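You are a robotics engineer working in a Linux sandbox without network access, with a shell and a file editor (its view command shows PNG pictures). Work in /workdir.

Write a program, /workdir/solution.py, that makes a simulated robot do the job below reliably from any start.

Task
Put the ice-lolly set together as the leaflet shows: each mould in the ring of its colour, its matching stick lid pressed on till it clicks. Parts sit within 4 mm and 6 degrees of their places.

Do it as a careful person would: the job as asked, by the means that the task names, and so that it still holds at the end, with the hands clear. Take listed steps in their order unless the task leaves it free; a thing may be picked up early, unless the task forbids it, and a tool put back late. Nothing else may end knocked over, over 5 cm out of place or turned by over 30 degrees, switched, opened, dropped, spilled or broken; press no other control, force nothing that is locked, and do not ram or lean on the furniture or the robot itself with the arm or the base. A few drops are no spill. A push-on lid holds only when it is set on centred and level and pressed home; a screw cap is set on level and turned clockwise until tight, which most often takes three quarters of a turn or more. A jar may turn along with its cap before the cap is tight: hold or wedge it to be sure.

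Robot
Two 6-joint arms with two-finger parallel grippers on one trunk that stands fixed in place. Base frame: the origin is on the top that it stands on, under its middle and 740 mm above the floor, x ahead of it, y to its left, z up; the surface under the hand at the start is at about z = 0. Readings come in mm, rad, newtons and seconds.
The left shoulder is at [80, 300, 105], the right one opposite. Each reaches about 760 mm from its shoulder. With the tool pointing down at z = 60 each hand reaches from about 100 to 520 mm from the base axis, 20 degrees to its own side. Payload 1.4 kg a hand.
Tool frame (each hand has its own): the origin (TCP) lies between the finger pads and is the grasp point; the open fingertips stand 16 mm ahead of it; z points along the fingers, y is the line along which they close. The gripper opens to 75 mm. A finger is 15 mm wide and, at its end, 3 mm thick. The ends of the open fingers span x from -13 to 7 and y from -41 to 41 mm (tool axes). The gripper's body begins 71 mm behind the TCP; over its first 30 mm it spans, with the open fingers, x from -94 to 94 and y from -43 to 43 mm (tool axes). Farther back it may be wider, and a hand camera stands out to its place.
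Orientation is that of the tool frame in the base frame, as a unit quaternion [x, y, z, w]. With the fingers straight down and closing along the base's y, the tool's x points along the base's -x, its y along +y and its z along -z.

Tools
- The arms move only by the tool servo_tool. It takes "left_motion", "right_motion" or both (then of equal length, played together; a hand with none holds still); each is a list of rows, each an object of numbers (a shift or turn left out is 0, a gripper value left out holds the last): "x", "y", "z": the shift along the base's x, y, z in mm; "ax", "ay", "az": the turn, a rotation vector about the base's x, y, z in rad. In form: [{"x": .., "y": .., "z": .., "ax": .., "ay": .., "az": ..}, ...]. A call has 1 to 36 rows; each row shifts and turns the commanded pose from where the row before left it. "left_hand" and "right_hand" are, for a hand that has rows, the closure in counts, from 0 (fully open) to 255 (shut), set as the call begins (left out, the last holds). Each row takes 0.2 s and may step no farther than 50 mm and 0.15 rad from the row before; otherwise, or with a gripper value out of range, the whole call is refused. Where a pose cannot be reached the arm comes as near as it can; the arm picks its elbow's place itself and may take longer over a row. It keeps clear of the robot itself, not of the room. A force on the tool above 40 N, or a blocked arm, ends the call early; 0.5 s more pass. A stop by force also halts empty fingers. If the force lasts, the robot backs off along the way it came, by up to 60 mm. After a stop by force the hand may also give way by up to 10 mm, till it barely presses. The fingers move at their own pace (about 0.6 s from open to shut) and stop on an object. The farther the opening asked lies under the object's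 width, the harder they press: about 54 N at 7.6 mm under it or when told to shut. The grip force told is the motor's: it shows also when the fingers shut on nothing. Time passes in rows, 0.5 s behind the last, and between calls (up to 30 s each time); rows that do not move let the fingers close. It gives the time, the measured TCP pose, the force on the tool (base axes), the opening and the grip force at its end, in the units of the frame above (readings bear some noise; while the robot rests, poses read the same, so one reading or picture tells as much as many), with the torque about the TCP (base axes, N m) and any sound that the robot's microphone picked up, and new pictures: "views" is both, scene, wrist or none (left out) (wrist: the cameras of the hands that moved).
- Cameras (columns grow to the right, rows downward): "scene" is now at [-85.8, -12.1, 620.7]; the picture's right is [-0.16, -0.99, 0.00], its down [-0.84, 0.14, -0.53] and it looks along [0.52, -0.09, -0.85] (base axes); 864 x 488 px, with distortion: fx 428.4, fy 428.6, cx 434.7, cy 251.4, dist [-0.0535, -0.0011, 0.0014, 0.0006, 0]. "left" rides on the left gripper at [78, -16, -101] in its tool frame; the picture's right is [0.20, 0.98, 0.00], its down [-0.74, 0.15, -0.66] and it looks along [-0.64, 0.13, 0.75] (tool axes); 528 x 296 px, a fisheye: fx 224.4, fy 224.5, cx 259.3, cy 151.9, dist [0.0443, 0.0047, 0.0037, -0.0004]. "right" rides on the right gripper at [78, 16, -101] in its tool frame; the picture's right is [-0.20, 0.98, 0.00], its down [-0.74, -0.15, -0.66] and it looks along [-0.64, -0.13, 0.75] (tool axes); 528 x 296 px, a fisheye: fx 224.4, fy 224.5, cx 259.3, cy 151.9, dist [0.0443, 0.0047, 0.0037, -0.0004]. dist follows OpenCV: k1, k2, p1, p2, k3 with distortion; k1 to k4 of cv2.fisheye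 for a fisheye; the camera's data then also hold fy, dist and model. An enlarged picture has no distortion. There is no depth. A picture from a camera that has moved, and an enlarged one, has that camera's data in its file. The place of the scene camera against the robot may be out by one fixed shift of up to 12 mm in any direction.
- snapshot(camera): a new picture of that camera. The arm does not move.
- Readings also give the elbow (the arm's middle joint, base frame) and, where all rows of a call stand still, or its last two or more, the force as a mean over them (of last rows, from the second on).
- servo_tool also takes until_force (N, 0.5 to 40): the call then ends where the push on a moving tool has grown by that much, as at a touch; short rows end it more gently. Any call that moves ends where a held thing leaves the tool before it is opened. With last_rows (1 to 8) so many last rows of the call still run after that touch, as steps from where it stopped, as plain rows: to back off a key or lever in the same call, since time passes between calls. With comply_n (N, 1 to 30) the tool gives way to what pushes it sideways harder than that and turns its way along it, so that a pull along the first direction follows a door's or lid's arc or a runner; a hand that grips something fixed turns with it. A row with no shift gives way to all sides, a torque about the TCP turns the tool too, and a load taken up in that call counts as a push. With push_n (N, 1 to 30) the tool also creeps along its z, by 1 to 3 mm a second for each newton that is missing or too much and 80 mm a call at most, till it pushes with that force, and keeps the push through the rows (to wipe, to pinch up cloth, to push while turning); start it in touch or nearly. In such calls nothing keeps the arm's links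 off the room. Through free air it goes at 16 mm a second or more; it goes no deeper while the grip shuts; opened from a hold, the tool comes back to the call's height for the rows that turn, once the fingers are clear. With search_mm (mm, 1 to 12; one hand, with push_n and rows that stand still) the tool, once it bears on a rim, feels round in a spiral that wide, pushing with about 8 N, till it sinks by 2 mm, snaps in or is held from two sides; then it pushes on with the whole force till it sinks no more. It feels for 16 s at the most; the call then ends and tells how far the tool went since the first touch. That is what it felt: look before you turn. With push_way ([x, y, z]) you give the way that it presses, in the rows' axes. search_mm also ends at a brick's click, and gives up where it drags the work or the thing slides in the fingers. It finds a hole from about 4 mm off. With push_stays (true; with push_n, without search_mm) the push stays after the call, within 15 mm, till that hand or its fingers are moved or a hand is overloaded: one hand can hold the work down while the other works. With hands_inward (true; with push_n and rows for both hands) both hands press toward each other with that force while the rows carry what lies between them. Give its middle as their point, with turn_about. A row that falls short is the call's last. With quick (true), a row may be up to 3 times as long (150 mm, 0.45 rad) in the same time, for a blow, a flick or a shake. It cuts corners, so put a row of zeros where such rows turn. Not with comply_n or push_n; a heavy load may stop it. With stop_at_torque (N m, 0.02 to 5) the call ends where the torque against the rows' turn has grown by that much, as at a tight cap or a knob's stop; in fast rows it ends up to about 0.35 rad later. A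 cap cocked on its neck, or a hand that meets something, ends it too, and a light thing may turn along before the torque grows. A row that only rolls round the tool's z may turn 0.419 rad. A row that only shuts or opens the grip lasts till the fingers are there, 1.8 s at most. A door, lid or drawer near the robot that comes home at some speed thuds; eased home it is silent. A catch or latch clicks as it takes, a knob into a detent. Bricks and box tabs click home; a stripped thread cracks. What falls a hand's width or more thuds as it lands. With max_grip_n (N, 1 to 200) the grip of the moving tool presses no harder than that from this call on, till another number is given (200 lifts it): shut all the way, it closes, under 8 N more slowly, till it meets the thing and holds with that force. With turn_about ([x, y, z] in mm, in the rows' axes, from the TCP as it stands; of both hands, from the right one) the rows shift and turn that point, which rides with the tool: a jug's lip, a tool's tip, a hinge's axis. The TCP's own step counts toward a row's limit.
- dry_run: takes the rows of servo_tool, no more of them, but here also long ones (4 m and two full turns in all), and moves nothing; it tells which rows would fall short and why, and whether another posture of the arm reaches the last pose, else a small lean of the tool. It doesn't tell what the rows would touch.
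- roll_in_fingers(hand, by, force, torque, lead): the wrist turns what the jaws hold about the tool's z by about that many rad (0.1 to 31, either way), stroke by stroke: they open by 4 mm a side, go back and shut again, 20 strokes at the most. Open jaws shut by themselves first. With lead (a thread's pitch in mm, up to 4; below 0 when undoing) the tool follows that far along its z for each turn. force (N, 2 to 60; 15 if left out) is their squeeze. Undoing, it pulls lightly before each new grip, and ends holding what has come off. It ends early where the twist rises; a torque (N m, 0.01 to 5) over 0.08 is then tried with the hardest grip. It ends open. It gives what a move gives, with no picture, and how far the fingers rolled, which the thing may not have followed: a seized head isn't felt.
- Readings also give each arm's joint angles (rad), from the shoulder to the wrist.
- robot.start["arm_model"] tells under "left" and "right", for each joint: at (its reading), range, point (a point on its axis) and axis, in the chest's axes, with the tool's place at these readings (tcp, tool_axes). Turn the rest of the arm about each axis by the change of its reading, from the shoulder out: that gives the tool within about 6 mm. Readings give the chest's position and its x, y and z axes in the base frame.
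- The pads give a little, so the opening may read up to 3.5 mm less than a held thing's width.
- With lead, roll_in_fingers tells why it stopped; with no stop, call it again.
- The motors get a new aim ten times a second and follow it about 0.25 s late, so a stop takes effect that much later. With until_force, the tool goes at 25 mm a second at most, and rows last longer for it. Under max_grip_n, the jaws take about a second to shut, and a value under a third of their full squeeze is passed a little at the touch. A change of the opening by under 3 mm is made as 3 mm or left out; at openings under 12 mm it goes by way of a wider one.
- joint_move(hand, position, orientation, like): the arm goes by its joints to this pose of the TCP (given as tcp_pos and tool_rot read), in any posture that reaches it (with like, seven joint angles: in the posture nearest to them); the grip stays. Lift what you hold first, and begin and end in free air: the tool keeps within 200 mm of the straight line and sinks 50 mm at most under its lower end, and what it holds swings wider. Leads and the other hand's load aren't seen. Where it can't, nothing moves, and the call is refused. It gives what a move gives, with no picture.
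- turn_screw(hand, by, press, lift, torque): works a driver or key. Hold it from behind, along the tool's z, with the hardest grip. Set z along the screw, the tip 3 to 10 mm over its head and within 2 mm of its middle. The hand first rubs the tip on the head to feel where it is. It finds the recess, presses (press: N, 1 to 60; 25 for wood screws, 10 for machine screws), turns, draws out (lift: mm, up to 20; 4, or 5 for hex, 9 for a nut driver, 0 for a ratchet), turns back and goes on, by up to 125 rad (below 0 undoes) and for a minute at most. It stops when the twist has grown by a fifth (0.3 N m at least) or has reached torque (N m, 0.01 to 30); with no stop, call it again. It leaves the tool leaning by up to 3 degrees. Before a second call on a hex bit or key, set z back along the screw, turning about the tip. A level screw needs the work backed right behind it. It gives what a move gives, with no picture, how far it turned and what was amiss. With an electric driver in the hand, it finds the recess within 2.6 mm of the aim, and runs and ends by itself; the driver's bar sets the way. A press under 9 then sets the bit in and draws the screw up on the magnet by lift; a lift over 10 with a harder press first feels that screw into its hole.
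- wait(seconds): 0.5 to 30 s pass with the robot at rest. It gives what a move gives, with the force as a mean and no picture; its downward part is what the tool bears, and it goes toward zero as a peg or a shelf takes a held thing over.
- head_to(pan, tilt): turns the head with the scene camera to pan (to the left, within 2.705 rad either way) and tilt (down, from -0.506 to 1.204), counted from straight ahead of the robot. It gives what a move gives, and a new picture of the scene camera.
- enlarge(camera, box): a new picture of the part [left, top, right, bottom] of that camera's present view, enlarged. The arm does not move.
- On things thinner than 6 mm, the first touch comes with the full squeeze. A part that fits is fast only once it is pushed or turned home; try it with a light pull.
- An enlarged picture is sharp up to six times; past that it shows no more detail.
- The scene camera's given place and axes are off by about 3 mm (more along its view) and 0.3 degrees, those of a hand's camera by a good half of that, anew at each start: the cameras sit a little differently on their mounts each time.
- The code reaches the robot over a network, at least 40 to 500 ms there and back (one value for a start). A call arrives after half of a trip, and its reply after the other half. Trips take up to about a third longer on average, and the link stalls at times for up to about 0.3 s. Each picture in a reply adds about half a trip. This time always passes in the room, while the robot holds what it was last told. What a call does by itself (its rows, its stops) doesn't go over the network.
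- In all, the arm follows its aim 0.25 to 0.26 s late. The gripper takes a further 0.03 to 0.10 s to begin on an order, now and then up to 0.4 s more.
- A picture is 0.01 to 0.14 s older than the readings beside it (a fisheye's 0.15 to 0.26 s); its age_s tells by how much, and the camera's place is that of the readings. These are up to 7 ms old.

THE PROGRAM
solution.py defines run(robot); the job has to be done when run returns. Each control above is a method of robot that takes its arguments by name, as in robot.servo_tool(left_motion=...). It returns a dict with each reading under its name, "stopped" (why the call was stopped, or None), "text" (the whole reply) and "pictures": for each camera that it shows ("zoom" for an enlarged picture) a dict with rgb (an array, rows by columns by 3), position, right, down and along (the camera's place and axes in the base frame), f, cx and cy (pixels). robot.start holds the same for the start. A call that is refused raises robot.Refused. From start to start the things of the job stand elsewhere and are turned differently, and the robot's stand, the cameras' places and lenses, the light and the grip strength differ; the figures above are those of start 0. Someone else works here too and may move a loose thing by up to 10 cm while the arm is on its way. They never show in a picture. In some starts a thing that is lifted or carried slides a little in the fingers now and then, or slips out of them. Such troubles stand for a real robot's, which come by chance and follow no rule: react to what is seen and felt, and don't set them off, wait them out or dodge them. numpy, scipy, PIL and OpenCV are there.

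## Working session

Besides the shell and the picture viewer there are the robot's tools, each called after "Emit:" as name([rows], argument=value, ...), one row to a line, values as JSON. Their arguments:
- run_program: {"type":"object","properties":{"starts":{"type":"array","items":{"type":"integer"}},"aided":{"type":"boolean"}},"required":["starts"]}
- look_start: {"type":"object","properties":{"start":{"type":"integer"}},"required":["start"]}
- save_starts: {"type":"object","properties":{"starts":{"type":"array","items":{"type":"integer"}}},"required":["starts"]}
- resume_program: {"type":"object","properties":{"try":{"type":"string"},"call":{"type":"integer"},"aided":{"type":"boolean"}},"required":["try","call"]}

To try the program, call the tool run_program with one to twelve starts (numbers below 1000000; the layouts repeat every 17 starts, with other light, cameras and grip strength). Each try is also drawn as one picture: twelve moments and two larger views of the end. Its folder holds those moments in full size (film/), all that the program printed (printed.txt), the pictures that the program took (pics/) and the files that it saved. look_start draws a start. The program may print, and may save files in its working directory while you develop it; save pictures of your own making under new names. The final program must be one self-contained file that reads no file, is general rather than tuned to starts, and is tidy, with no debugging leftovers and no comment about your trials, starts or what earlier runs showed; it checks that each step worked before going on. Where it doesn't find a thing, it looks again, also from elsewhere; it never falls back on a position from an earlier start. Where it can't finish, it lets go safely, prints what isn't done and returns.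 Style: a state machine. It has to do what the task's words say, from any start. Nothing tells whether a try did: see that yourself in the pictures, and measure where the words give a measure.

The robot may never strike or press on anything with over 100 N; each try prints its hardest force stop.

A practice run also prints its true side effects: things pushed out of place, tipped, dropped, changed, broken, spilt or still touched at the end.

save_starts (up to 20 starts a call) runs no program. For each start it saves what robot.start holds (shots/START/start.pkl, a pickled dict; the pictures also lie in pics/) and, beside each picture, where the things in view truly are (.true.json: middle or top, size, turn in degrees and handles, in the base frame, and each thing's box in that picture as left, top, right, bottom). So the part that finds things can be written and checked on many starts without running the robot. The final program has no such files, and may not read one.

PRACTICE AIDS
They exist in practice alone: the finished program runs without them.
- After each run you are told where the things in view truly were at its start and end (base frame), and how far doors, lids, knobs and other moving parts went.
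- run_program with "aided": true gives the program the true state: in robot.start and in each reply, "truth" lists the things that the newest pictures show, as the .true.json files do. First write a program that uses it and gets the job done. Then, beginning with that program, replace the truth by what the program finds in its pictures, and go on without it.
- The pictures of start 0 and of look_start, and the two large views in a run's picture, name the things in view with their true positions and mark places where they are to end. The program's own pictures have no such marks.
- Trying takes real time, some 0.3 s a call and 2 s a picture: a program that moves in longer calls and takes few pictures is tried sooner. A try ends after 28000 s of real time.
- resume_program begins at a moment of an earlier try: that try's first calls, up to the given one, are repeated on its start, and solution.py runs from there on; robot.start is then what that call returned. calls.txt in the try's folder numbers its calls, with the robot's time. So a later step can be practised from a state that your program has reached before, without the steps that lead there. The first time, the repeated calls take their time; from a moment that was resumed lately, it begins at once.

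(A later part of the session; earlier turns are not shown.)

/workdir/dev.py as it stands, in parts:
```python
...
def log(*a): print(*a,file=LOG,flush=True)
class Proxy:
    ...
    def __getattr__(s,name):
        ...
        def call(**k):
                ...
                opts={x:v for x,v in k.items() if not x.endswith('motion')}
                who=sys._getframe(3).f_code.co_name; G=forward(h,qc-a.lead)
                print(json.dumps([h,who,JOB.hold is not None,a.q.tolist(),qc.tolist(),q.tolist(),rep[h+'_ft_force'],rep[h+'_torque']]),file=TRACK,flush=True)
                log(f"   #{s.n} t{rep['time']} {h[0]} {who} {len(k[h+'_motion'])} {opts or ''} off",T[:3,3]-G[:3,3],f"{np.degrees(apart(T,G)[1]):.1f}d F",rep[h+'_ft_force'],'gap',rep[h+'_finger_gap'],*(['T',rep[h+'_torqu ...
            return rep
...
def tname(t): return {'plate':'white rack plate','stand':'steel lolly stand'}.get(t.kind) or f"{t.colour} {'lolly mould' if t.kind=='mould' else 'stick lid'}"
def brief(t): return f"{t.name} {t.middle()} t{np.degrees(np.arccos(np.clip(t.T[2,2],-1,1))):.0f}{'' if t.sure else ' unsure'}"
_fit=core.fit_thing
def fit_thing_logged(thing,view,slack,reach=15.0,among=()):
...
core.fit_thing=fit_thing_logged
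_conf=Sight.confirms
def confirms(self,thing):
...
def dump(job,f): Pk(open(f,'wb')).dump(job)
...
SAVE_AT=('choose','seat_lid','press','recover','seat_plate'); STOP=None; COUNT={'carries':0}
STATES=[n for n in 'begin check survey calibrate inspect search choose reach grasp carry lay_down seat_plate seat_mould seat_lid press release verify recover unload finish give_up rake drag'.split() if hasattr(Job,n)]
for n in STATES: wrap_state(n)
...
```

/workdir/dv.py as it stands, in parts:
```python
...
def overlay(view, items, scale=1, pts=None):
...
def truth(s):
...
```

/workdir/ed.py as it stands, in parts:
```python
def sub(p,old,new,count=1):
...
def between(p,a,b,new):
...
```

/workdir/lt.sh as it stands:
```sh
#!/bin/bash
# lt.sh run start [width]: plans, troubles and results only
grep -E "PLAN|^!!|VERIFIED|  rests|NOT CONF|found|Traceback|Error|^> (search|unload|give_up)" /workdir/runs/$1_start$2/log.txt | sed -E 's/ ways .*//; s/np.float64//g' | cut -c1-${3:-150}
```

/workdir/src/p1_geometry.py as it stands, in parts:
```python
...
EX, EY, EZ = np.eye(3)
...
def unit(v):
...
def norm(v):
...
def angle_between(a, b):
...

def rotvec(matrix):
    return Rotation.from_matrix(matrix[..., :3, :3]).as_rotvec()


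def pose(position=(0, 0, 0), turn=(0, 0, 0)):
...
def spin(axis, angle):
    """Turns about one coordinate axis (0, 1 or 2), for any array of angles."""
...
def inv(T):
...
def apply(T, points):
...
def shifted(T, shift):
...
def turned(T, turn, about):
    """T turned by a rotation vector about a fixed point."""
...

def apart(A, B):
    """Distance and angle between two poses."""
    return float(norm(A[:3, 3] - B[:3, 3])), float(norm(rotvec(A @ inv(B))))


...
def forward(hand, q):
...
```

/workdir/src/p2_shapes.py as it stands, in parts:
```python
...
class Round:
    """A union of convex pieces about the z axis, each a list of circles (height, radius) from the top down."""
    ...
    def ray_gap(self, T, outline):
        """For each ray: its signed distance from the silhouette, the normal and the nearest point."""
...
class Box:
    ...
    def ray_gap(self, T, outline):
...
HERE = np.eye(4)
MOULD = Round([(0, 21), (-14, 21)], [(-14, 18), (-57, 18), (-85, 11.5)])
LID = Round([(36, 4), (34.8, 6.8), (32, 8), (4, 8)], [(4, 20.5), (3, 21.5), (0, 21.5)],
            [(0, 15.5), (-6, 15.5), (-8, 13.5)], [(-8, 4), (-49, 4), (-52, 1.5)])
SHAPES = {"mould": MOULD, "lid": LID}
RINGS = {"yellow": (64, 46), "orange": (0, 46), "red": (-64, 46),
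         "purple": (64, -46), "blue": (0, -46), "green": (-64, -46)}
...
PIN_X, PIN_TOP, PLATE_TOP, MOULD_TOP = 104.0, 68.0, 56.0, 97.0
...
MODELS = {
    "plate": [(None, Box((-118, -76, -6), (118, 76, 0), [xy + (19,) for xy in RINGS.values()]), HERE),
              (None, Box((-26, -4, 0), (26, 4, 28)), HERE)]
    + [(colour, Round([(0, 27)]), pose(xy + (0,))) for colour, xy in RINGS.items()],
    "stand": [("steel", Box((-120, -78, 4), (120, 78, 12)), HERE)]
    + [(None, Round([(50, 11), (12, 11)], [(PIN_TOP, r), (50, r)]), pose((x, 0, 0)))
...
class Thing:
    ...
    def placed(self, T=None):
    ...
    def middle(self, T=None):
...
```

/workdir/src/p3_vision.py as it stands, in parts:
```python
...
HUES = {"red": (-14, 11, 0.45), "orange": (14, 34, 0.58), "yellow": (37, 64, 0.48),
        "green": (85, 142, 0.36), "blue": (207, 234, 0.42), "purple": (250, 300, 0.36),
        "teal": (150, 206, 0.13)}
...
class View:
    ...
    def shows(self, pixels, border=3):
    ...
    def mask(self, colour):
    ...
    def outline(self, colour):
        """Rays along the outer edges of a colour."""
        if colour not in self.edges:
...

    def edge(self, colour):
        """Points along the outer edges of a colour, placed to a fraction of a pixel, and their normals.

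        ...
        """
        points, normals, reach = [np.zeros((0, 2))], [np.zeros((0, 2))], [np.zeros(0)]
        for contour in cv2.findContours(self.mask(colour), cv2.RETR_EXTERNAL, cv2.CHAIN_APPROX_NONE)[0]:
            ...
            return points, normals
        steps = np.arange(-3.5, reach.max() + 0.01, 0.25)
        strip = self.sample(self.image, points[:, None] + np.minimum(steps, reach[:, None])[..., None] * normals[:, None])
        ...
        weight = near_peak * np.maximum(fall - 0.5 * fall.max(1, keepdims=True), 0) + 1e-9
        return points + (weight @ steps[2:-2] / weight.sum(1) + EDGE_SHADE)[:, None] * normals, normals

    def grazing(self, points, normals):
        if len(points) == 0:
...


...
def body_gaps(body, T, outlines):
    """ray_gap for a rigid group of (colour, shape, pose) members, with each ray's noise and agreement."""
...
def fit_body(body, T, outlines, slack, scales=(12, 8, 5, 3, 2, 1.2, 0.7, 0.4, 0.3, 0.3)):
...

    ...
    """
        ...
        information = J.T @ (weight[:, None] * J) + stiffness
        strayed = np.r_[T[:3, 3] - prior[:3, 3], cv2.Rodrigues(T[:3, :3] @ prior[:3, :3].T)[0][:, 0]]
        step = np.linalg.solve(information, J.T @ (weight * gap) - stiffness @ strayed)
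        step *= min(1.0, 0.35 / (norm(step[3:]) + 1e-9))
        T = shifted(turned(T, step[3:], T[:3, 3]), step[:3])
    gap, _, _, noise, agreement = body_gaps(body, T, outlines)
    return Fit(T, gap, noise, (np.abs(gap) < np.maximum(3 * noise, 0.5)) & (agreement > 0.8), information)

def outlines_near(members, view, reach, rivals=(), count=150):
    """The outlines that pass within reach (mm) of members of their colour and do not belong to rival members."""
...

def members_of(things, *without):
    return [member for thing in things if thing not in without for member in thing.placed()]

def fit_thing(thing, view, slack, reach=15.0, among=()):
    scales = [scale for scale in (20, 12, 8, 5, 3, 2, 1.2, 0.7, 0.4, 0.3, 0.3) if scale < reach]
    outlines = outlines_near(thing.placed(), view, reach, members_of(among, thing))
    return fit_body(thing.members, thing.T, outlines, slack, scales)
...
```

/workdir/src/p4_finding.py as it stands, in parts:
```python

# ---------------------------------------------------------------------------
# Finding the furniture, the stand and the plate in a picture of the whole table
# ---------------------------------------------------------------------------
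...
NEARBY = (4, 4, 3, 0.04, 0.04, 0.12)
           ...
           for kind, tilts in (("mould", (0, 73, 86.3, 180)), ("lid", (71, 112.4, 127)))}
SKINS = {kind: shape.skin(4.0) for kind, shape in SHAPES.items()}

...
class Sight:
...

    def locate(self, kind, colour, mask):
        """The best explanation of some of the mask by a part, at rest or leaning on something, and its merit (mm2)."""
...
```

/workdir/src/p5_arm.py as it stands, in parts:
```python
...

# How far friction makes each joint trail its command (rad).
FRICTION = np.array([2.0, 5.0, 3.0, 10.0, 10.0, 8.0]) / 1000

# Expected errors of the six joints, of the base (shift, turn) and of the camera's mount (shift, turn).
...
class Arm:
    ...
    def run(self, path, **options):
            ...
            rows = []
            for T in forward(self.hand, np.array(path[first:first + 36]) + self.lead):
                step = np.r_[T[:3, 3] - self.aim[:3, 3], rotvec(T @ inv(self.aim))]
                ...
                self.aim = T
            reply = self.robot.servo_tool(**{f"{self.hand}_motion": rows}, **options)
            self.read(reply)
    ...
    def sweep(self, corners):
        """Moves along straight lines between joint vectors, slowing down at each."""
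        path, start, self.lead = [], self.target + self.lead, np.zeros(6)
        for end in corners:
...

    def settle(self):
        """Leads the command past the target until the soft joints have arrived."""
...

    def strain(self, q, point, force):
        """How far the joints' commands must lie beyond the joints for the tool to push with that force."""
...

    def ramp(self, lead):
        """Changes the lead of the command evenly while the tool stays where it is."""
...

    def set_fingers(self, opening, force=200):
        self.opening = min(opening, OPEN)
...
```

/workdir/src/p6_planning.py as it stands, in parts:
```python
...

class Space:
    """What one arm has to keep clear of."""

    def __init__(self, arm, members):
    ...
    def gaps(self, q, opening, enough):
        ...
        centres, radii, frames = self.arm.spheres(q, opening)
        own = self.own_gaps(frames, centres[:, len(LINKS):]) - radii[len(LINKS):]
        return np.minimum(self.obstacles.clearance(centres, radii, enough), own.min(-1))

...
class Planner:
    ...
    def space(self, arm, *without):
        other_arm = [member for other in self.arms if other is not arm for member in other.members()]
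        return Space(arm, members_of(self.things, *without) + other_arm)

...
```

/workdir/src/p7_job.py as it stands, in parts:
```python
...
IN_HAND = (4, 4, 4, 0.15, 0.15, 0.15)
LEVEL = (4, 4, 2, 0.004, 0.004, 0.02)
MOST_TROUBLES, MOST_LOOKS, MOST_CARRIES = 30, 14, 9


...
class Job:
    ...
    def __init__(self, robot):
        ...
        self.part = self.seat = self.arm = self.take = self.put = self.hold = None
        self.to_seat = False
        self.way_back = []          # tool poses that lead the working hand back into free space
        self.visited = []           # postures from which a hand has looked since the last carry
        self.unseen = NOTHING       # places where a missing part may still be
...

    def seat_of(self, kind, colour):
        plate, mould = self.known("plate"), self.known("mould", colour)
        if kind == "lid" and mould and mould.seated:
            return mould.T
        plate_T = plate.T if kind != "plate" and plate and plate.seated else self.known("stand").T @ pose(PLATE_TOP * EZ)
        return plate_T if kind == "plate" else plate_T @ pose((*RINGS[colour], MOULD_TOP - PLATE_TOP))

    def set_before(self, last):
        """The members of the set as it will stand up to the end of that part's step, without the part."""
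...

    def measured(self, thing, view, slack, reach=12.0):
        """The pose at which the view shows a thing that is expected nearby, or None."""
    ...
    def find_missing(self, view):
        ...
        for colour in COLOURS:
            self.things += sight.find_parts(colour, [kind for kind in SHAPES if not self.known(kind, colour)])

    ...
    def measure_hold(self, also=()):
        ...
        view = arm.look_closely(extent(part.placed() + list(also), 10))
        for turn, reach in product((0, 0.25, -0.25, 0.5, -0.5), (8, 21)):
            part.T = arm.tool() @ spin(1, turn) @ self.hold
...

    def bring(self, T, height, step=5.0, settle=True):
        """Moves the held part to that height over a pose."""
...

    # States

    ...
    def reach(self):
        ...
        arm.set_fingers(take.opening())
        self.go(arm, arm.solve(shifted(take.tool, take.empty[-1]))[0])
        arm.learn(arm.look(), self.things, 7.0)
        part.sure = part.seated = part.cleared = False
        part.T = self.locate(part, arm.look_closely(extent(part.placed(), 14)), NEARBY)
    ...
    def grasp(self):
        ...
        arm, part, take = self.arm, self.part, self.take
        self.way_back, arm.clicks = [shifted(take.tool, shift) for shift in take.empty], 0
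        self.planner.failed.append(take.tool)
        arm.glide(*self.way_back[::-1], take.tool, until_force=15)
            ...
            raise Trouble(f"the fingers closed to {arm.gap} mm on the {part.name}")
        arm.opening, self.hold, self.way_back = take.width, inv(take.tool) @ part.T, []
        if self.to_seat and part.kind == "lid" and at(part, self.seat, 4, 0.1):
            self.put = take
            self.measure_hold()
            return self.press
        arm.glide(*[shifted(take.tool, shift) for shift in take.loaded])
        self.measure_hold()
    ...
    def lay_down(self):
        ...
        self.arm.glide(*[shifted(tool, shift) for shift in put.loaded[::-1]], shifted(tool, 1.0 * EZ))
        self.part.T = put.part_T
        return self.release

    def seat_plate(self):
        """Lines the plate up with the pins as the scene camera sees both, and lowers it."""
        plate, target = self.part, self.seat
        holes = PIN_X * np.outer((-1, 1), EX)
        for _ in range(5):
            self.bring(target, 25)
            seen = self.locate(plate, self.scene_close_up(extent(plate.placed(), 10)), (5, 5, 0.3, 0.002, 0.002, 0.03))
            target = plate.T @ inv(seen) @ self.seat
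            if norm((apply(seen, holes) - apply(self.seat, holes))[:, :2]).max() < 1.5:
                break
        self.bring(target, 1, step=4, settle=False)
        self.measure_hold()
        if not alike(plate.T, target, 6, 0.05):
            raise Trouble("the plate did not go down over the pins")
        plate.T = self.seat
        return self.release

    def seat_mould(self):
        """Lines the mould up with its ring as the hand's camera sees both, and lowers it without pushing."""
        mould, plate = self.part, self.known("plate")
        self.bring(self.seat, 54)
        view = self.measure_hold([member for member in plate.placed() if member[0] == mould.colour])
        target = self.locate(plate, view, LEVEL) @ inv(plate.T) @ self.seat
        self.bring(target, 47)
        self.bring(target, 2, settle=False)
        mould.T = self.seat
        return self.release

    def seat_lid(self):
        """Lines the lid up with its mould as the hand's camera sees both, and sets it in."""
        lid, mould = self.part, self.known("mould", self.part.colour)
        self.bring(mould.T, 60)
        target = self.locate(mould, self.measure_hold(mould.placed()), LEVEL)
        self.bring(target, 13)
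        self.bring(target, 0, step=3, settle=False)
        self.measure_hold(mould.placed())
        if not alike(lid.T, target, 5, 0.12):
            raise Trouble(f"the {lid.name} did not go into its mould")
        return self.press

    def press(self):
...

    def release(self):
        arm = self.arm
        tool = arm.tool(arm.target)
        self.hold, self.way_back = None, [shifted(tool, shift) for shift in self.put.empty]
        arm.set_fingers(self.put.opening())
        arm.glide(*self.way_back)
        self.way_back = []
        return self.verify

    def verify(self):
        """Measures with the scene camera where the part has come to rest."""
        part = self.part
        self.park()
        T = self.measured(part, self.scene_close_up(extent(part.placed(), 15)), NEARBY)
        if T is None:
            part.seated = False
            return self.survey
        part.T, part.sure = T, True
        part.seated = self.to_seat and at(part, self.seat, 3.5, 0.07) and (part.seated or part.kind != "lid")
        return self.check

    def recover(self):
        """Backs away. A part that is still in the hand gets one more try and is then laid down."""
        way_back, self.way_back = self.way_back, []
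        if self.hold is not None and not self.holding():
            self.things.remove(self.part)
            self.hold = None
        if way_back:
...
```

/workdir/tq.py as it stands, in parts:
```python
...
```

```bash
cd /workdir && awk '/^> reach blue mould call 40[0-9]|^> reach blue mould call 41[0-9]/{f=1} f{print; n++} n>42{exit}' runs/022_start14/log.txt | grep -v "^   #" | cut -c1-170 | tail -24; awk '/PLAN orange lid/{f=1} f' runs/022_start14/log.txt | grep -E "PLAN|^!!|rests|fit.*(reach|verify|measure_hold)" | cut -c1-170 | head -50
```

```text
> reach blue mould call 407
  fit127 learn right doubt 7 miss 0.9 marks +9 q [ 0.9  0.   1.7  1.2 -0.   0.4] err [ 0.1 -0.   0.3  0.7 -0.  -1.5] [ 5.4  0.7 -2.8]
  fit128 reach blue mould at [225.  -54.2  98.3] t3.5 moved [-1.7  1.4 -0.4] 10.6d n=70 share=0.45 | vs truth [2.  2.5 0.8] t0
> grasp blue mould call 411
  fit129 measure_hold blue mould at [226.6 -53.1 166.1] t1.4 moved [1.2 1.3 0.4] 5.0d n=130 share=0.77 | vs truth [ 1.1 -0.   2.6] t2
> carry blue mould call 416
  fit130 measure_hold blue mould at [224.6 -56.3 160.9] t3.8 moved [ 0.3  1.2 -1.1] 4.1d n=57 share=0.32 | vs truth [-1.   2.   0.5] t0
  fit131 measure_hold blue mould at [223.7 -55.9 160.7] t3.3 moved [-0.5  1.6 -1.3] 3.7d n=51 share=0.32 | vs truth [-1.3  2.4  0.2] t0
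  fit132 measure_hold blue mould at [223.5 -55.8 160.6] t3.1 moved [ 0.7  0.5 -0.9] 17.8d n=47 share=0.29 | vs truth [-1.4  2.5  0.2] t0
  fit133 measure_hold blue mould at [223.6 -55.7 160.6] t3.1 moved [ 0.8  0.6 -0.8] 17.8d n=49 share=0.30 | vs truth [-1.3  2.5  0.2] t0
  fit134 measure_hold blue mould at [225.8 -58.4 160.3] t9.1 moved [ 0.1  0.2 -1.7] 5.1d n=85 share=0.41 | vs truth [-2.   3.3  0.4] t0
> carry blue mould call 418
  fit135 measure_hold blue mould at [223.7 -54.1 164.4] t10.6 moved [1.6 1.2 1.9] 9.8d n=116 share=0.67 | vs truth [0.7 0.4 2.6] t9
> carry blue mould call 420
  fit136 measure_hold blue mould at [223.8 -54.6 162.2] t1.8 moved [0.3 0.6 0.1] 1.9d n=64 share=0.36 | vs truth [ 0.5 -0.8  1.8] t0
> seat_mould blue mould call 422
  fit137 measure_hold blue mould at [221.4 -54.6 149.2] t2.3 moved [-1.9  0.7 -1.9] 2.3d n=70 share=0.31 | vs truth [-2.4  2.9  0.8] t1
  fit138 measure_hold blue mould at [221.3 -54.2 148.2] t5.2 moved [-2.  1. -3.] 5.2d n=44 share=0.25 | vs truth [-4.   4.8 -0.1] t1
  fit139 measure_hold blue mould at [220.9 -55.  149.7] t2.5 moved [-1.  -1.  -0.9] 15.0d n=46 share=0.26 | vs truth [-1.1  2.6  1.2] t1
  fit140 measure_hold blue mould at [221.2 -54.2 148.3] t4.4 moved [-0.7 -0.3 -2.2] 18.7d n=45 share=0.26 | vs truth [-3.7  4.5 -0. ] t1
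  fit141 measure_hold blue mould at [222.4 -56.6 147.4] t12.0 moved [-2.4 -0.  -3.9] 4.2d n=80 share=0.44 | vs truth [-5.5  6.7 -0.2] t1
  fit142 seat_mould plate at [270.6 -51.3  57.3] t1.0 moved [0.8 0.3 1.3] 0.9d n=282 share=0.57 | vs truth [-0.4  0.7  1.3] t0
> release blue mould call 427
> verify blue mould call 429
  PLAN orange lid [ 444.4 -159.6   24. ] t112 right w8.0 lean -82 at [ -8.6   2.3 -26.8] to [ 163.9 -543.5   20.3] t71 ways [[-8, -29, 46]] [[0, 0, 30]] [[0, 0, 30]] [[-1
  fit275 reach orange lid at [ 439.3 -163.3   19.2] t115.2 moved [-0.   1.7 -1.7] 2.8d n=98 share=0.46 | vs truth [ 0.4  2.  -1.3] t112
!! reach Trouble('the orange lid is not where it was')
  PLAN orange lid [ 444.8 -159.7   23.6] t113 right w8.0 lean -82 at [ -8.6   2.3 -26.8] to [ 149.3 -522.3   20.3] t71 ways [[-8, -29, 46]] [[0, 0, 30]] [[0, 0, 30]] [[11
  fit278 reach orange lid at [ 440.2 -163.8   18.6] t115.4 moved [ 0.4  1.3 -2. ] 3.0d n=97 share=0.45 | vs truth [ 1.2  1.4 -2. ] t112
!! reach Trouble('the orange lid is not where it was')
  PLAN orange lid [ 445.2 -159.8   23.2] t112 right w8.0 lean -82 at [ -8.6   2.3 -26.8] to [ 133.3 -491.6   20.3] t71 ways [[-8, -29, 46]] [[0, 0, 30]] [[0, 0, 30]] [[10
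  fit281 reach orange lid at [ 439.7 -163.3   19. ] t115.3 moved [-0.4  1.8 -1.1] 2.9d n=99 share=0.46 | vs truth [ 0.7  1.9 -1.6] t112
!! reach Trouble('the orange lid is not where it was')
  PLAN orange lid [ 445.5 -159.9   22.8] t113 right w8.0 lean -90 at [  0.   0. -28.] to [ 244.7 -384.9   29. ] t112 ways [[-14, -16, 51]] [[0, 0, 30]] [[0, 0, 30]] [[-15
  fit284 reach orange lid at [ 441.1 -162.2   17.2] t116.3 moved [ 0.6  3.1 -2.5] 3.5d n=105 share=0.67 | vs truth [ 2.   3.1 -3.3] t112
!! reach Trouble('the orange lid is not where it was')
  PLAN orange lid [ 445.8 -160.    22.5] t112 right w8.0 lean -82 at [ -8.6   2.3 -26.8] to [ 149.9 -506.1   20.3] t71 ways [[-8, -29, 46]] [[0, 0, 30]] [[0, 0, 30]] [[10
  fit287 reach orange lid at [ 439.9 -163.6   18.8] t115.3 moved [-0.8  1.8 -0.6] 3.0d n=97 share=0.46 | vs truth [ 0.9  1.6 -1.8] t112
!! reach Trouble('the orange lid is not where it was')
  PLAN orange lid [ 445.8 -160.    22.4] t113 right w8.0 lean -90 at [  0.  -0. -28.] to [ 248.2 -367.4   29. ] t112 ways [[-14, -15, 51]] [[0, 0, 30]] [[0, 0, 30]] [[-19
  fit290 reach orange lid at [ 441.6 -161.7   17.3] t116.5 moved [ 0.8  3.7 -2. ] 3.9d n=107 share=0.68 | vs truth [ 2.5  3.5 -3.1] t112
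!! reach Trouble('the orange lid is not where it was')
  PLAN orange lid [ 445.8 -159.9   22.4] t113 right w8.0 lean -83 at [ -7.7  -4.5 -26.8] to [ 170.2 -534.    20.3] t71 ways [[-20, 0, 51]] [[0, 0, 30]] [[0, 0, 30]] [[11,
  fit293 reach orange lid at [ 439.2 -164.6   19.2] t114.5 moved [-1.7  0.7 -0.1] 1.5d n=90 share=0.49 | vs truth [ 0.   0.7 -1.5] t112
!! reach Trouble('the orange lid is not where it was')
  PLAN orange lid [ 446.  -160.    22.3] t113 right w8.0 lean -82 at [ -8.6   2.3 -26.8] to [ 162.8 -532.4   20.3] t71 ways [[-8, -29, 46]] [[0, 0, 30]] [[0, 0, 30]] [[11
  fit296 reach orange lid at [ 440.1 -163.9   18.8] t115.3 moved [-0.8  1.6 -0.4] 2.8d n=94 share=0.46 | vs truth [ 1.1  1.4 -1.7] t112
!! reach Trouble('the orange lid is not where it was')
  PLAN orange lid [ 446.1 -160.1   22.1] t112 right w8.0 lean -90 at [  0.   0. -28.] to [ 232.9 -393.6   29. ] t112 ways [[-14, -15, 51]] [[0, 0, 30]] [[0, 0, 30]] [[-20
  fit299 reach orange lid at [ 441.7 -162.1   16.8] t116.8 moved [ 0.6  3.4 -2.3] 4.3d n=104 share=0.66 | vs truth [ 2.5  3.1 -3.6] t112
!! reach Trouble('the orange lid is not where it was')
  PLAN red lid [ 369.5 -539.6   24.2] t113 right w16.0 lean 112 at [-8.3  0.  18.6] to [ 252.6 -417.1   28.3] t71 ways [[0, 0, 55]] [[0, 0, 30]] [[0, 0, 30]] [[-38, -3, 4
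  fit302 reach red lid at [ 375.8 -540.8   23.8] t113.1 moved [-0.9 -2.7  2.6] 0.6d n=189 share=0.89 | vs truth [-0.4 -2.3  2.9] t112
  fit303 measure_hold red lid at [ 381.3 -542.7   53.9] t111.8 moved [ 1.3  0.8 -1.1] 0.7d n=187 share=0.91 | vs truth [ 1.  -0.2  2.8] t111
  fit304 measure_hold red lid at [ 252.6 -423.1   61.5] t72.2 moved [-0.1  0.4 -0.7] 0.1d n=203 share=0.90 | vs truth [ 0.2 -1.3  1.1] t72
  fit305 verify red lid at [ 253.8 -420.3   26. ] t70.3 moved [ 1.2 -3.2 -2.3] 2.6d n=213 share=0.77 | vs truth [ 1.7 -1.  -1.7] t71
  rests red lid [ 246.7 -418.    23.3] t70
  PLAN red lid [ 246.7 -418.    23.3] t70 right w16.0 lean 60 at [-3.7 -2.2 30.5] to SEAT t0 ways [[3, -19, 35]] [[0, 0, 30]] [[0, 0, 66]] [[-40, -26, 28]] cpu 0.1
!! reach Trouble('the right arm was stopped: out of reach')
```

```bash
cd /workdir && python3 mont.py v/m1.png 3 520 runs/022_start14/fit{275,284,130,137,141,136}.jpg
```

```text
(no output)
```

View /workdir/v/m1.png

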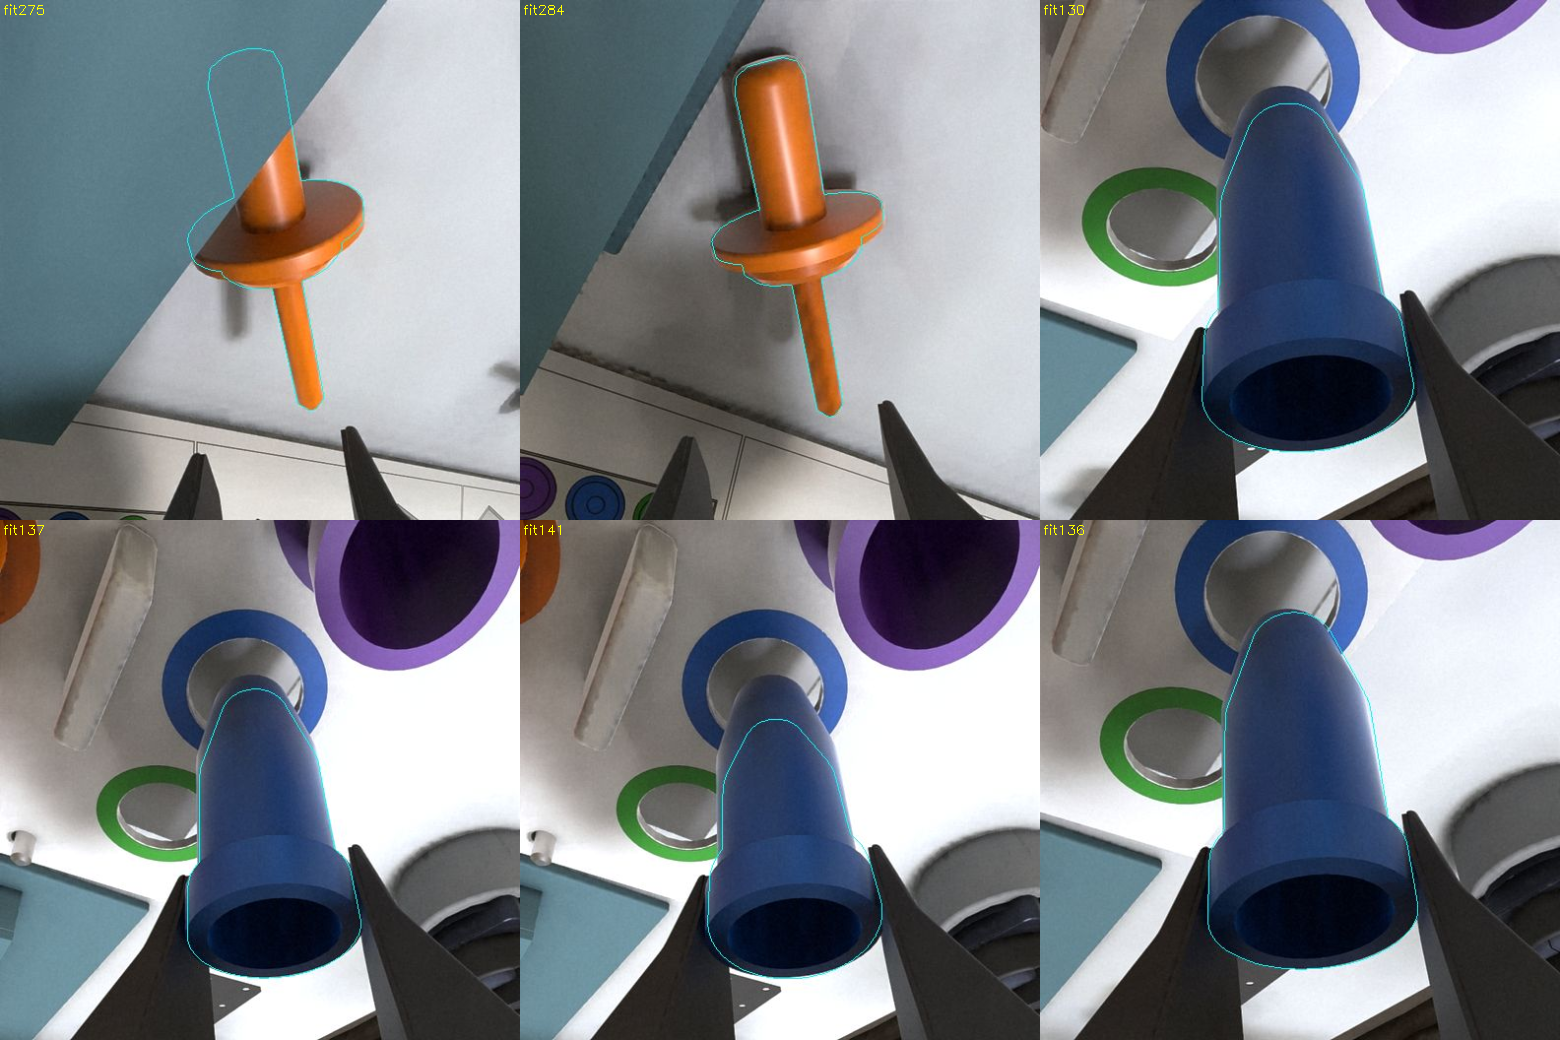

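```bash
cd /workdir
cat > e1.py <<'E'
from ed import *
p='src/p1_geometry.py'
sub(p,'''def apart(A, B):
    """Distance and angle between two poses."""
    return float(norm(A[:3, 3] - B[:3, 3])), float(norm(rotvec(A @ inv(B))))
''','''def step_between(A, B):
    """The shift and the turn that lead from one pose to another."""
    return np.r_[B[:3, 3] - A[:3, 3], rotvec(B @ inv(A))]


def stepped(T, step):
    return shifted(turned(T, step[3:], T[:3, 3]), step[:3])


def apart(A, B):
    """Distance and angle between two poses."""
    return tuple(norm(step_between(A, B).reshape(2, 3)).tolist())
''')
p='src/p2_shapes.py'
sub(p,'''SHAPES = {"mould": MOULD, "lid": LID}
''','''SHAPES = {"mould": MOULD, "lid": LID, "closed mould": Round(*LID.pieces[:2], *MOULD.pieces)}
KINDS = ("mould", "lid")
''')
p='src/p3_vision.py'
sub(p,'"""Rays along the outer edges of a colour."""','"""Rays along the edges of a colour."""')
sub(p,'"""Points along the outer edges of a colour, placed to a fraction of a pixel, and their normals.','"""Points along the edges of a colour, placed to a fraction of a pixel, their normals, and which border a hole.')
between(p,'        points, normals, reach = [np.zeros((0, 2))]','        steps = np.arange(-3.5','''        contours, nesting = cv2.findContours(self.mask(colour), cv2.RETR_CCOMP, cv2.CHAIN_APPROX_NONE)
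        rows = [np.zeros((0, 6))]
        for k, contour in enumerate(contours):
            c, hole = contour[:, 0].astype(float), nesting[0, k, 3] >= 0
            if len(c) >= (60 if hole else 14):
                along = sum(np.roll(c, -n, 0) - np.roll(c, n, 0) for n in range(1, 5 + len(c) // 150))
                reach = 4 + (colour != "teal") * min(0.04 * np.sqrt(cv2.contourArea(contour)), 12)
                rows.append(np.c_[c, unit(np.c_[-along[:, 1], along[:, 0]]), np.tile((reach, hole), (len(c), 1))])
        rows = np.vstack(rows)
        rows = rows[self.shows(rows[:, :2])][::8 if colour == "teal" else 2]
        points, normals, reach, inner = rows[:, :2], rows[:, 2:4], rows[:, 4], rows[:, 5] > 0
        if len(rows) == 0:
            return points, normals, inner
''')
sub(p,'EDGE_SHADE)[:, None] * normals, normals\n','EDGE_SHADE)[:, None] * normals, normals, inner\n')
between(p,'    def grazing(self','# ---------------------------------------------------------------------------\n# Fitting','''    def grazing(self, points, normals, inner=False):
        rays = outward = np.zeros((0, 3))
        if len(points):
            rays = self.rays(points)
            outward = self.rays(points + normals) - rays
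        return Outline(np.tile(self.T[:3, 3], (len(rays), 1)), rays, unit(outward), norm(outward), np.resize(inner, len(rays)))


class Outline:
    """Rays that graze a thing: origin, direction, outward normal, the angle of one pixel, and if it borders a hole."""

    def __init__(self, *columns):
        self.origin, self.ray, self.outward, self.pixel, self.inner = self.columns = columns

    def __len__(self):
        return len(self.ray)

    def __getitem__(self, index):
        return Outline(*(column[index] for column in self.columns))


''')
sub(p,'''        strayed = np.r_[T[:3, 3] - prior[:3, 3], cv2.Rodrigues(T[:3, :3] @ prior[:3, :3].T)[0][:, 0]]
''','''        strayed = step_between(prior, T)
''')
sub(p,'''        step *= min(1.0, 0.35 / (norm(step[3:]) + 1e-9))
        T = shifted(turned(T, step[3:], T[:3, 3]), step[:3])
''','''        T = stepped(T, step * min(1.0, 0.35 / (norm(step[3:]) + 1e-9)))
''')
between(p,'def outlines_near','def members_of','''def outlines_near(members, view, reach, rivals=(), floor=-np.inf):
    """The outlines above floor that pass within reach (mm) of members of their colour and are not a rival's."""
    outlines = {}
    for colour in {colour for colour, _, _ in members if colour in HUES}:
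        outline = view.outline(colour)
        if len(outline):
            gap, _, point, _, agreement = body_gaps(members, HERE, {colour: outline})
            near = (gap < reach) & (point[:, 2] > floor) & (~outline.inner | (gap > -6) & (agreement > 0.7))
            for c, shape, T in rivals:
                if c == colour:
                    near &= np.abs(shape.ray_gap(T, outline)[0]) > np.minimum(np.abs(gap), 2.5)
            outlines[colour] = outline[np.flatnonzero(near)[::max(1, near.sum() // 150)]]
    return outlines


''')
sub(p,'def fit_thing(thing, view, slack, reach=15.0, among=()):','def fit_thing(thing, view, slack, reach=15.0, among=(), floor=-np.inf):')
sub(p,'members_of(among, thing))','members_of(among, thing), floor)')
p='src/p1_geometry.py'
sub(p,'''def rotvec(matrix):
    return Rotation.from_matrix(matrix[..., :3, :3]).as_rotvec()
''','''def rotvec(T):
    return Rotation.from_matrix(T[..., :3, :3]).as_rotvec()
''')
p='src/p5_arm.py'
sub(p,'''# How far friction makes each joint trail its command (rad).
FRICTION = np.array([2.0, 5.0, 3.0, 10.0, 10.0, 8.0]) / 1000
''','''# How far friction makes each joint trail its command, and the tool (shift, turn).
FRICTION = np.array([2.0, 5.0, 3.0, 10.0, 10.0, 8.0]) / 1000
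TRAIL = np.repeat([2.0, 0.008], 3)
''')
between(p,'            for T in forward(self.hand, np.array(path[first','            reply = self.robot.servo_tool','''            for T in forward(self.hand, np.array(path[first:first + 36])):
                aim = stepped(T, self.lead)
                rows.append(dict(zip(("x", "y", "z", "ax", "ay", "az"), step_between(self.aim, aim).tolist())))
                self.aim = aim
''')
sub(p,'path, start, self.lead = [], self.target + self.lead, np.zeros(6)','path, start, self.lead = [], self.target, self.lead - np.clip(self.lead, -TRAIL, TRAIL)')
between(p,'    def settle(self','    def strain(self','''    def miss(self):
        """The shift and turn that are missing to the target."""
        return step_between(forward(self.hand, self.q), forward(self.hand, self.target))

    def settle(self, tolerance=1.3):
        """Leads the command past the target until the soft joints have arrived."""
        for _ in range(3):
            distance, angle = norm(self.miss().reshape(2, 3))
            if max(distance, 110 * angle) < tolerance:
                break
            if distance > 14:
                raise Trouble(f"the {self.hand} hand is caught on something")
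            self.lead = self.lead + 0.8 * self.miss()
            self.move([self.target] * 2)

''')
between(p,'    def ramp(self','    def set_fingers','''    def push(self, point, before, after):
        """Changes evenly the force with which the tool pushes down at a point."""
        rest = self.target
        start, end = (rest + self.strain(rest, point, -force * EZ) for force in (before, after))
        self.move(list(np.linspace(start, end, 2 + int(np.abs(end - start).sum() / 0.06))[1:]) + [end] * 2)
        self.target = rest

''')
p='src/p4_finding.py'
sub(p,'for kind, shape in SHAPES.items()}','for kind, shape in SHAPES.items() if kind in KINDS}')
p='src/p6_planning.py'
sub(p,'''class Space:
    """What one arm has to keep clear of."""
''','''# The robot refuses to come nearer to its own mast and links than this.
MAST_GUARD = (None, Round([(560, 64), (60, 64)]), MODELS["robot"][0][2])
LINK_GUARD = 15.0


class Space:
    """What one arm has to keep clear of."""
''')
sub(p,'- radii[len(LINKS):]\n','- radii[len(LINKS):] - LINK_GUARD\n')
sub(p,'members_of(self.things, *without) + other_arm)','members_of(self.things, *without) + other_arm + [MAST_GUARD])')
p='src/p7_job.py'
sub(p,'''LEVEL = (4, 4, 2, 0.004, 0.004, 0.02)
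''','''LEVEL = (4, 4, 2, 0.004, 0.004, 0.02)
STANDING = (4, 4, 0.3, 0.004, 0.004, 0.02)
''')
sub(p,'''        self.to_seat = False
''','''        self.to_seat = False
        self.clicked = set()        # the colours whose lids have clicked home
''')
between(p,'    def seat_of(self','    def set_before','''    def seat_of(self, kind, colour):
        plate = self.known("plate")
        plate_T = plate.T if kind != "plate" and plate and plate.seated else self.known("stand").T @ pose(PLATE_TOP * EZ)
        return plate_T if kind == "plate" else plate_T @ pose((*RINGS[colour], MOULD_TOP - PLATE_TOP))

''')
between(p,'    def measured(self','    def locate(self','''    def assess(self, thing, view, slack, reach=12.0):
        """The pose at which the view shows a thing that is expected nearby, and how well (0 if not at all)."""
        others, floor = [other for other in self.things if other is not thing], -np.inf
        if thing.colour in self.clicked:
            thing = Thing("closed mould", thing.T, thing.colour)
            others = [other for other in others if other.colour != thing.colour]
        plate = self.known("plate")
        if thing.shape and plate and plate.seated and np.all(np.abs(apply(inv(plate.T), thing.middle())[:2]) < (110, 70)):
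            floor = PLATE_TOP       # the steel below mirrors the part
        fit = fit_thing(thing, view, slack, reach, others, floor)
        if fit.count < 30 or fit.share < 0.28:
            return fit.T, 0.0
        if not thing.shape:
            return fit.T, fit.share
        sight = Sight(view, self.things, halo=int(3 * view.focal[0] / norm(thing.middle() - view.T[:3, 3])))
        shown, missing = sight.agreement(Thing(thing.kind, fit.T), view.mask(thing.colour))
        return fit.T, (missing < 0.3 * shown) * (shown - 2 * missing) * (0.3 + 0.7 * fit.share)

    def measured(self, thing, view, slack):
        T, merit = self.assess(thing, view, slack)
        return T if merit > 0 else None

''')
sub(p,'for kind in SHAPES if not','for kind in KINDS if not')
between(p,'        for turn, reach in product((0, 0.25','    def bring(self','''        results = []
        for turn, reach, weight in ((0, 8, 1.15), (0, 21, 1), (0.3, 21, 1), (-0.3, 21, 1)):
            part.T = arm.tool() @ spin(1, turn) @ self.hold
            T, merit = self.assess(part, view, IN_HAND, reach)
            results.append((weight * merit, T))
        merit, part.T = max(results, key=lambda result: result[0])
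        if merit == 0:
            raise Trouble(f"the {part.name} cannot be made out in the hand")
        self.hold = inv(arm.tool()) @ part.T
        return view

''')
between(p,'    def bring(self','    # States','''    def bring(self, T, height, **options):
        """Moves the held part to that height over a pose."""
        tool = self.arm.tool(self.arm.target)
        self.arm.glide(carried(tool, tool @ self.hold, shifted(T, height * EZ), self.part.shape), **options)
        self.part.T = self.arm.tool() @ self.hold

    def hover(self, T, height):
        self.bring(T, height)
        self.arm.settle()
        self.part.T = self.arm.tool() @ self.hold

    def lower(self, T, height, step=5.0):
        """Lowers the held part to that height over a pose and makes sure that it has not landed on something."""
        self.bring(T, height, step=step, until_force=14)
        if self.arm.miss()[2] < -4.3 or norm(self.arm.miss()[:2]) > 8:
            raise Trouble(f"the {self.part.name} did not go down into its place")

''')
sub(p,'''        self.go(arm, arm.solve(shifted(take.tool, take.empty[-1]))[0])
''','''        self.go(arm, arm.solve(shifted(take.tool, take.empty[-1]))[0])
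        arm.settle(5.0)
''')
sub(p,'''        self.way_back, arm.clicks = [shifted(take.tool, shift) for shift in take.empty], 0
''','''        self.way_back = [shifted(take.tool, shift) for shift in take.empty]
''')
sub(p,'''        if self.to_seat and part.kind == "lid" and at(part, self.seat, 4, 0.1):
            self.put = take
            self.measure_hold()
            return self.press
''','''        if part.colour in self.clicked or part.kind == "mould" and alike(take.part_T, self.seat, 8, 0.2):
            self.put = take
            return self.straighten
''')
between(p,'    def seat_plate(self','    def release(self','''    def seat_plate(self):
        """Lines the plate up with the pins as the scene camera sees both, and lowers it."""
        plate, target = self.part, self.seat
        holes = PIN_X * np.outer((-1, 1), EX)
        for _ in range(5):
            self.hover(target, 25)
            seen = self.locate(plate, self.scene_close_up(extent(plate.placed(), 10)), (5, 5, 0.3, 0.002, 0.002, 0.03))
            target = plate.T @ inv(seen) @ self.seat
            if norm((apply(seen, holes) - apply(self.seat, holes))[:, :2]).max() < 1.5:
                break
        self.lower(target, 1, step=4)
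        self.measure_hold()
        if not alike(plate.T, target, 6, 0.05):
            raise Trouble("the plate did not go down over the pins")
        return self.release

    def seat_mould(self):
        """Lines the mould up with its ring as the hand's camera sees both, and lowers it without pushing."""
        mould, plate = self.part, self.known("plate")
        self.hover(self.seat, 54)
        view = self.measure_hold([member for member in plate.placed() if member[0] == mould.colour])
        target = self.locate(plate, view, LEVEL) @ inv(plate.T) @ self.seat
        self.hover(target, 47)
        self.lower(target, 2)
        return self.release

    def seat_lid(self):
        """Lines the lid up with its mould as the hand's camera sees both, and sets it in."""
        mould = self.known("mould", self.part.colour)
        self.hover(mould.T, 60)
        target = self.locate(mould, self.measure_hold(mould.placed()), LEVEL)
        self.hover(target, 13)
        self.lower(target, 0, step=3)
        return self.press

    def press(self):
        """Presses the lid straight down, harder and harder, until it clicks."""
        arm, lid = self.arm, self.part
        for before, force in zip((0,) + PRESS_FORCES, PRESS_FORCES):
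            arm.push(lid.T[:3, 3], before, force)
            if arm.clicks or arm.force[2] > 28:
                break
        arm.push(lid.T[:3, 3], force, 0)
        if not arm.clicks:
            raise Trouble(f"the {lid.name} did not click")
        return self.release

    def straighten(self):
        """Lifts a mould that leans in its ring a little and stands it upright."""
        target = shifted(self.seat, self.part.T[:3, 3] - self.take.part_T[:3, 3])
        self.hover(target, 5)
        self.lower(target, 1.5)
        return self.release

''')
between(p,'    def release(self','    def recover(self','''    def release(self):
        arm, part = self.arm, self.part
        if arm.clicks and part.kind == "lid":
            self.clicked.add(part.colour)
        tool = arm.tool(arm.target)
        part.T = self.seat if self.to_seat else self.put.part_T
        self.hold, self.way_back = None, [shifted(tool, shift) for shift in self.put.empty]
        arm.set_fingers(self.put.opening())
        arm.glide(*self.way_back)
        self.way_back = []
        return self.verify

    def verify(self):
        """Measures with the scene camera where the part has come to rest."""
        part = self.part
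        self.park()
        view = self.scene_close_up(extent(part.placed(), 15))
        T = self.measured(part, view, STANDING if self.to_seat and part.shape else NEARBY)
        if T is None:
            return self.survey
        part.T, part.sure = T, True
        part.seated = self.to_seat and at(part, self.seat, 3.0, 0.03)
        if part.colour in self.clicked:
            self.known("mould", part.colour).T = T
        return self.check

''')
sub(p,'''        self.part.T = put.part_T
        return self.release
''','''        return self.release
''')
sub(p,'''        way_back, self.way_back = self.way_back, []
''','''        if self.hold is not None and self.arm.clicks and self.part.kind == "lid":
            return self.release
        way_back, self.way_back = self.way_back, []
''')
sub(p,'''        arm.opening, self.hold, self.way_back = take.width, inv(take.tool) @ part.T, []
''','''        arm.opening, arm.clicks, self.hold, self.way_back = take.width, 0, inv(take.tool) @ part.T, []
''')
p='dev.py'
sub(p,"if who=='ramp' else","if who=='push' else")
sub(p,"G=forward(h,qc-a.lead)","G=stepped(a.aim,-a.lead)")
between(p,'_fit=core.fit_thing','_conf=Sight','''_assess=Job.assess; CASES=open('cases.pkl','wb')
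_fit=core.fit_thing
def fit_thing_kept(*a,**k):
    f=_fit(*a,**k); fit_thing_kept.last=(a[0],f); return f
core.fit_thing=fit_thing_kept
def assess(self,thing,view,slack,reach=12.0):
    T,merit=_assess(self,thing,view,slack,reach); shown,f=fit_thing_kept.last
    k=1
    while sys._getframe(k).f_code.co_name in('measured','locate'): k+=1
    who=sys._getframe(k).f_code.co_name; o=self.robot.truth.get(tname(thing))
    pickle.dump(dict(call=self.robot.n,who=who,T=view.T,white=self.white if view.size[0]>600 else self.arm.white,thing=(thing.kind,thing.T,thing.colour),slack=slack,reach=reach,clicked=set(self.clicked),
        things=[(t.kind,t.T,t.colour,t.seated) for t in self.things if t is not thing],truth=o,tool=self.arm.tool()),CASES); CASES.flush()
    if who=='measure_hold':
        HOLDS_.append((merit*(1.15 if not HOLDS_ else 1),thing.T,shown,f))
        if len(HOLDS_)<4: return T,merit
        k=int(np.argmax([h[0] for h in HOLDS_])); m,_,shown,f=HOLDS_[k]; before=HOLDS_[0][1]; who+=f'[{k}]'; HOLDS_.clear()
    else: m,before=merit,thing.T
    FITS[0]+=1; n=FITS[0]
    turn=angle_between(f.T[:3,2],before[:3,2]) if thing.shape else apart(f.T,before)[1]
    tr=f"| vs truth {(thing.middle(f.T)+(11*EZ if thing.kind=='plate' else 0))-o['centre']} t{o['tilt']}" if o else ''
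    log(f"  fit{n} {who} {thing.name} at",f.T[:3,3],f"t{np.degrees(np.arccos(min(1,f.T[2,2]))):.1f} moved",f.T[:3,3]-before[:3,3],f"{np.degrees(turn):.1f}d n={f.count} share={f.share:.2f}{'' if m else ' REJECTED'}",tr)
    cv2.imwrite(f'fit{n:03d}.jpg',overlay(view,[(s,T) for c,s,T in shown.placed(f.T) if c in HUES]),[1,80])
    return T,merit
Job.assess=assess; HOLDS_=[]
''')
sub(p,"press release","press straighten release")
E
python3 e1.py && ./build.sh && python3 -c "import core" && cat t_parts.py | head -40
```

```text
from sv import *
import time
from dv import overlay
from mont import mont
from multiprocessing import Pool
cv2.setNumThreads(1)
def one(s):
    st,r,m=survey(s); v=View(m,white_of(m['rgb']),camera_pose(m)); tr=truth(s); t0=time.time()
    v.T=levelling(v,[find_rack(v,'mould rack',1),find_rack(v,'lid rack',-1)])@v.T
    D=pickle.load(open('cams.pkl','rb'))[s]@inv(v.T)
    things=[t for t in (find_table(v),find_leaflet(v),find_basket(v),find_rack(v,'mould rack',1),find_rack(v,'lid rack',-1),find_stand(v),find_plate(v)) if t]
    t1=time.time(); S=Sight(v,things); parts=[]
    for c in COLOURS: parts+=S.find_parts(c,SHAPES)
    out=f'{s} t={t1-t0:.1f},{time.time()-t1:.1f} n={len(parts)} dz={np.round(apply(D,[[370,250,0],[370,-350,0],[550,0,0]])[:,2],1)}'
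    for p in parts:
        o=tr.get(p.colour+(' lolly mould' if p.kind=='mould' else ' stick lid'))
        if not o: out+=f' {p.name}?'; continue
        e=apply(D,p.middle())-o['centre']; tl=np.degrees(np.arccos(p.T[2,2]))-o['tilt']
        if norm(e)>3.5 or abs(tl)>3 or not p.sure: out+=f' | {p.name} {np.round(e)} {tl:.0f} {"" if p.sure else "UNSURE"}'
    pickle.dump((v.T,things+parts),open(f'v/world{s}.pkl','wb'))
    return out
if __name__=='__main__':
    ss=[int(a) for a in sys.argv[1:]] or range(17)
    with Pool(2) as P:
        for o in P.imap(one,ss): print(o)
```

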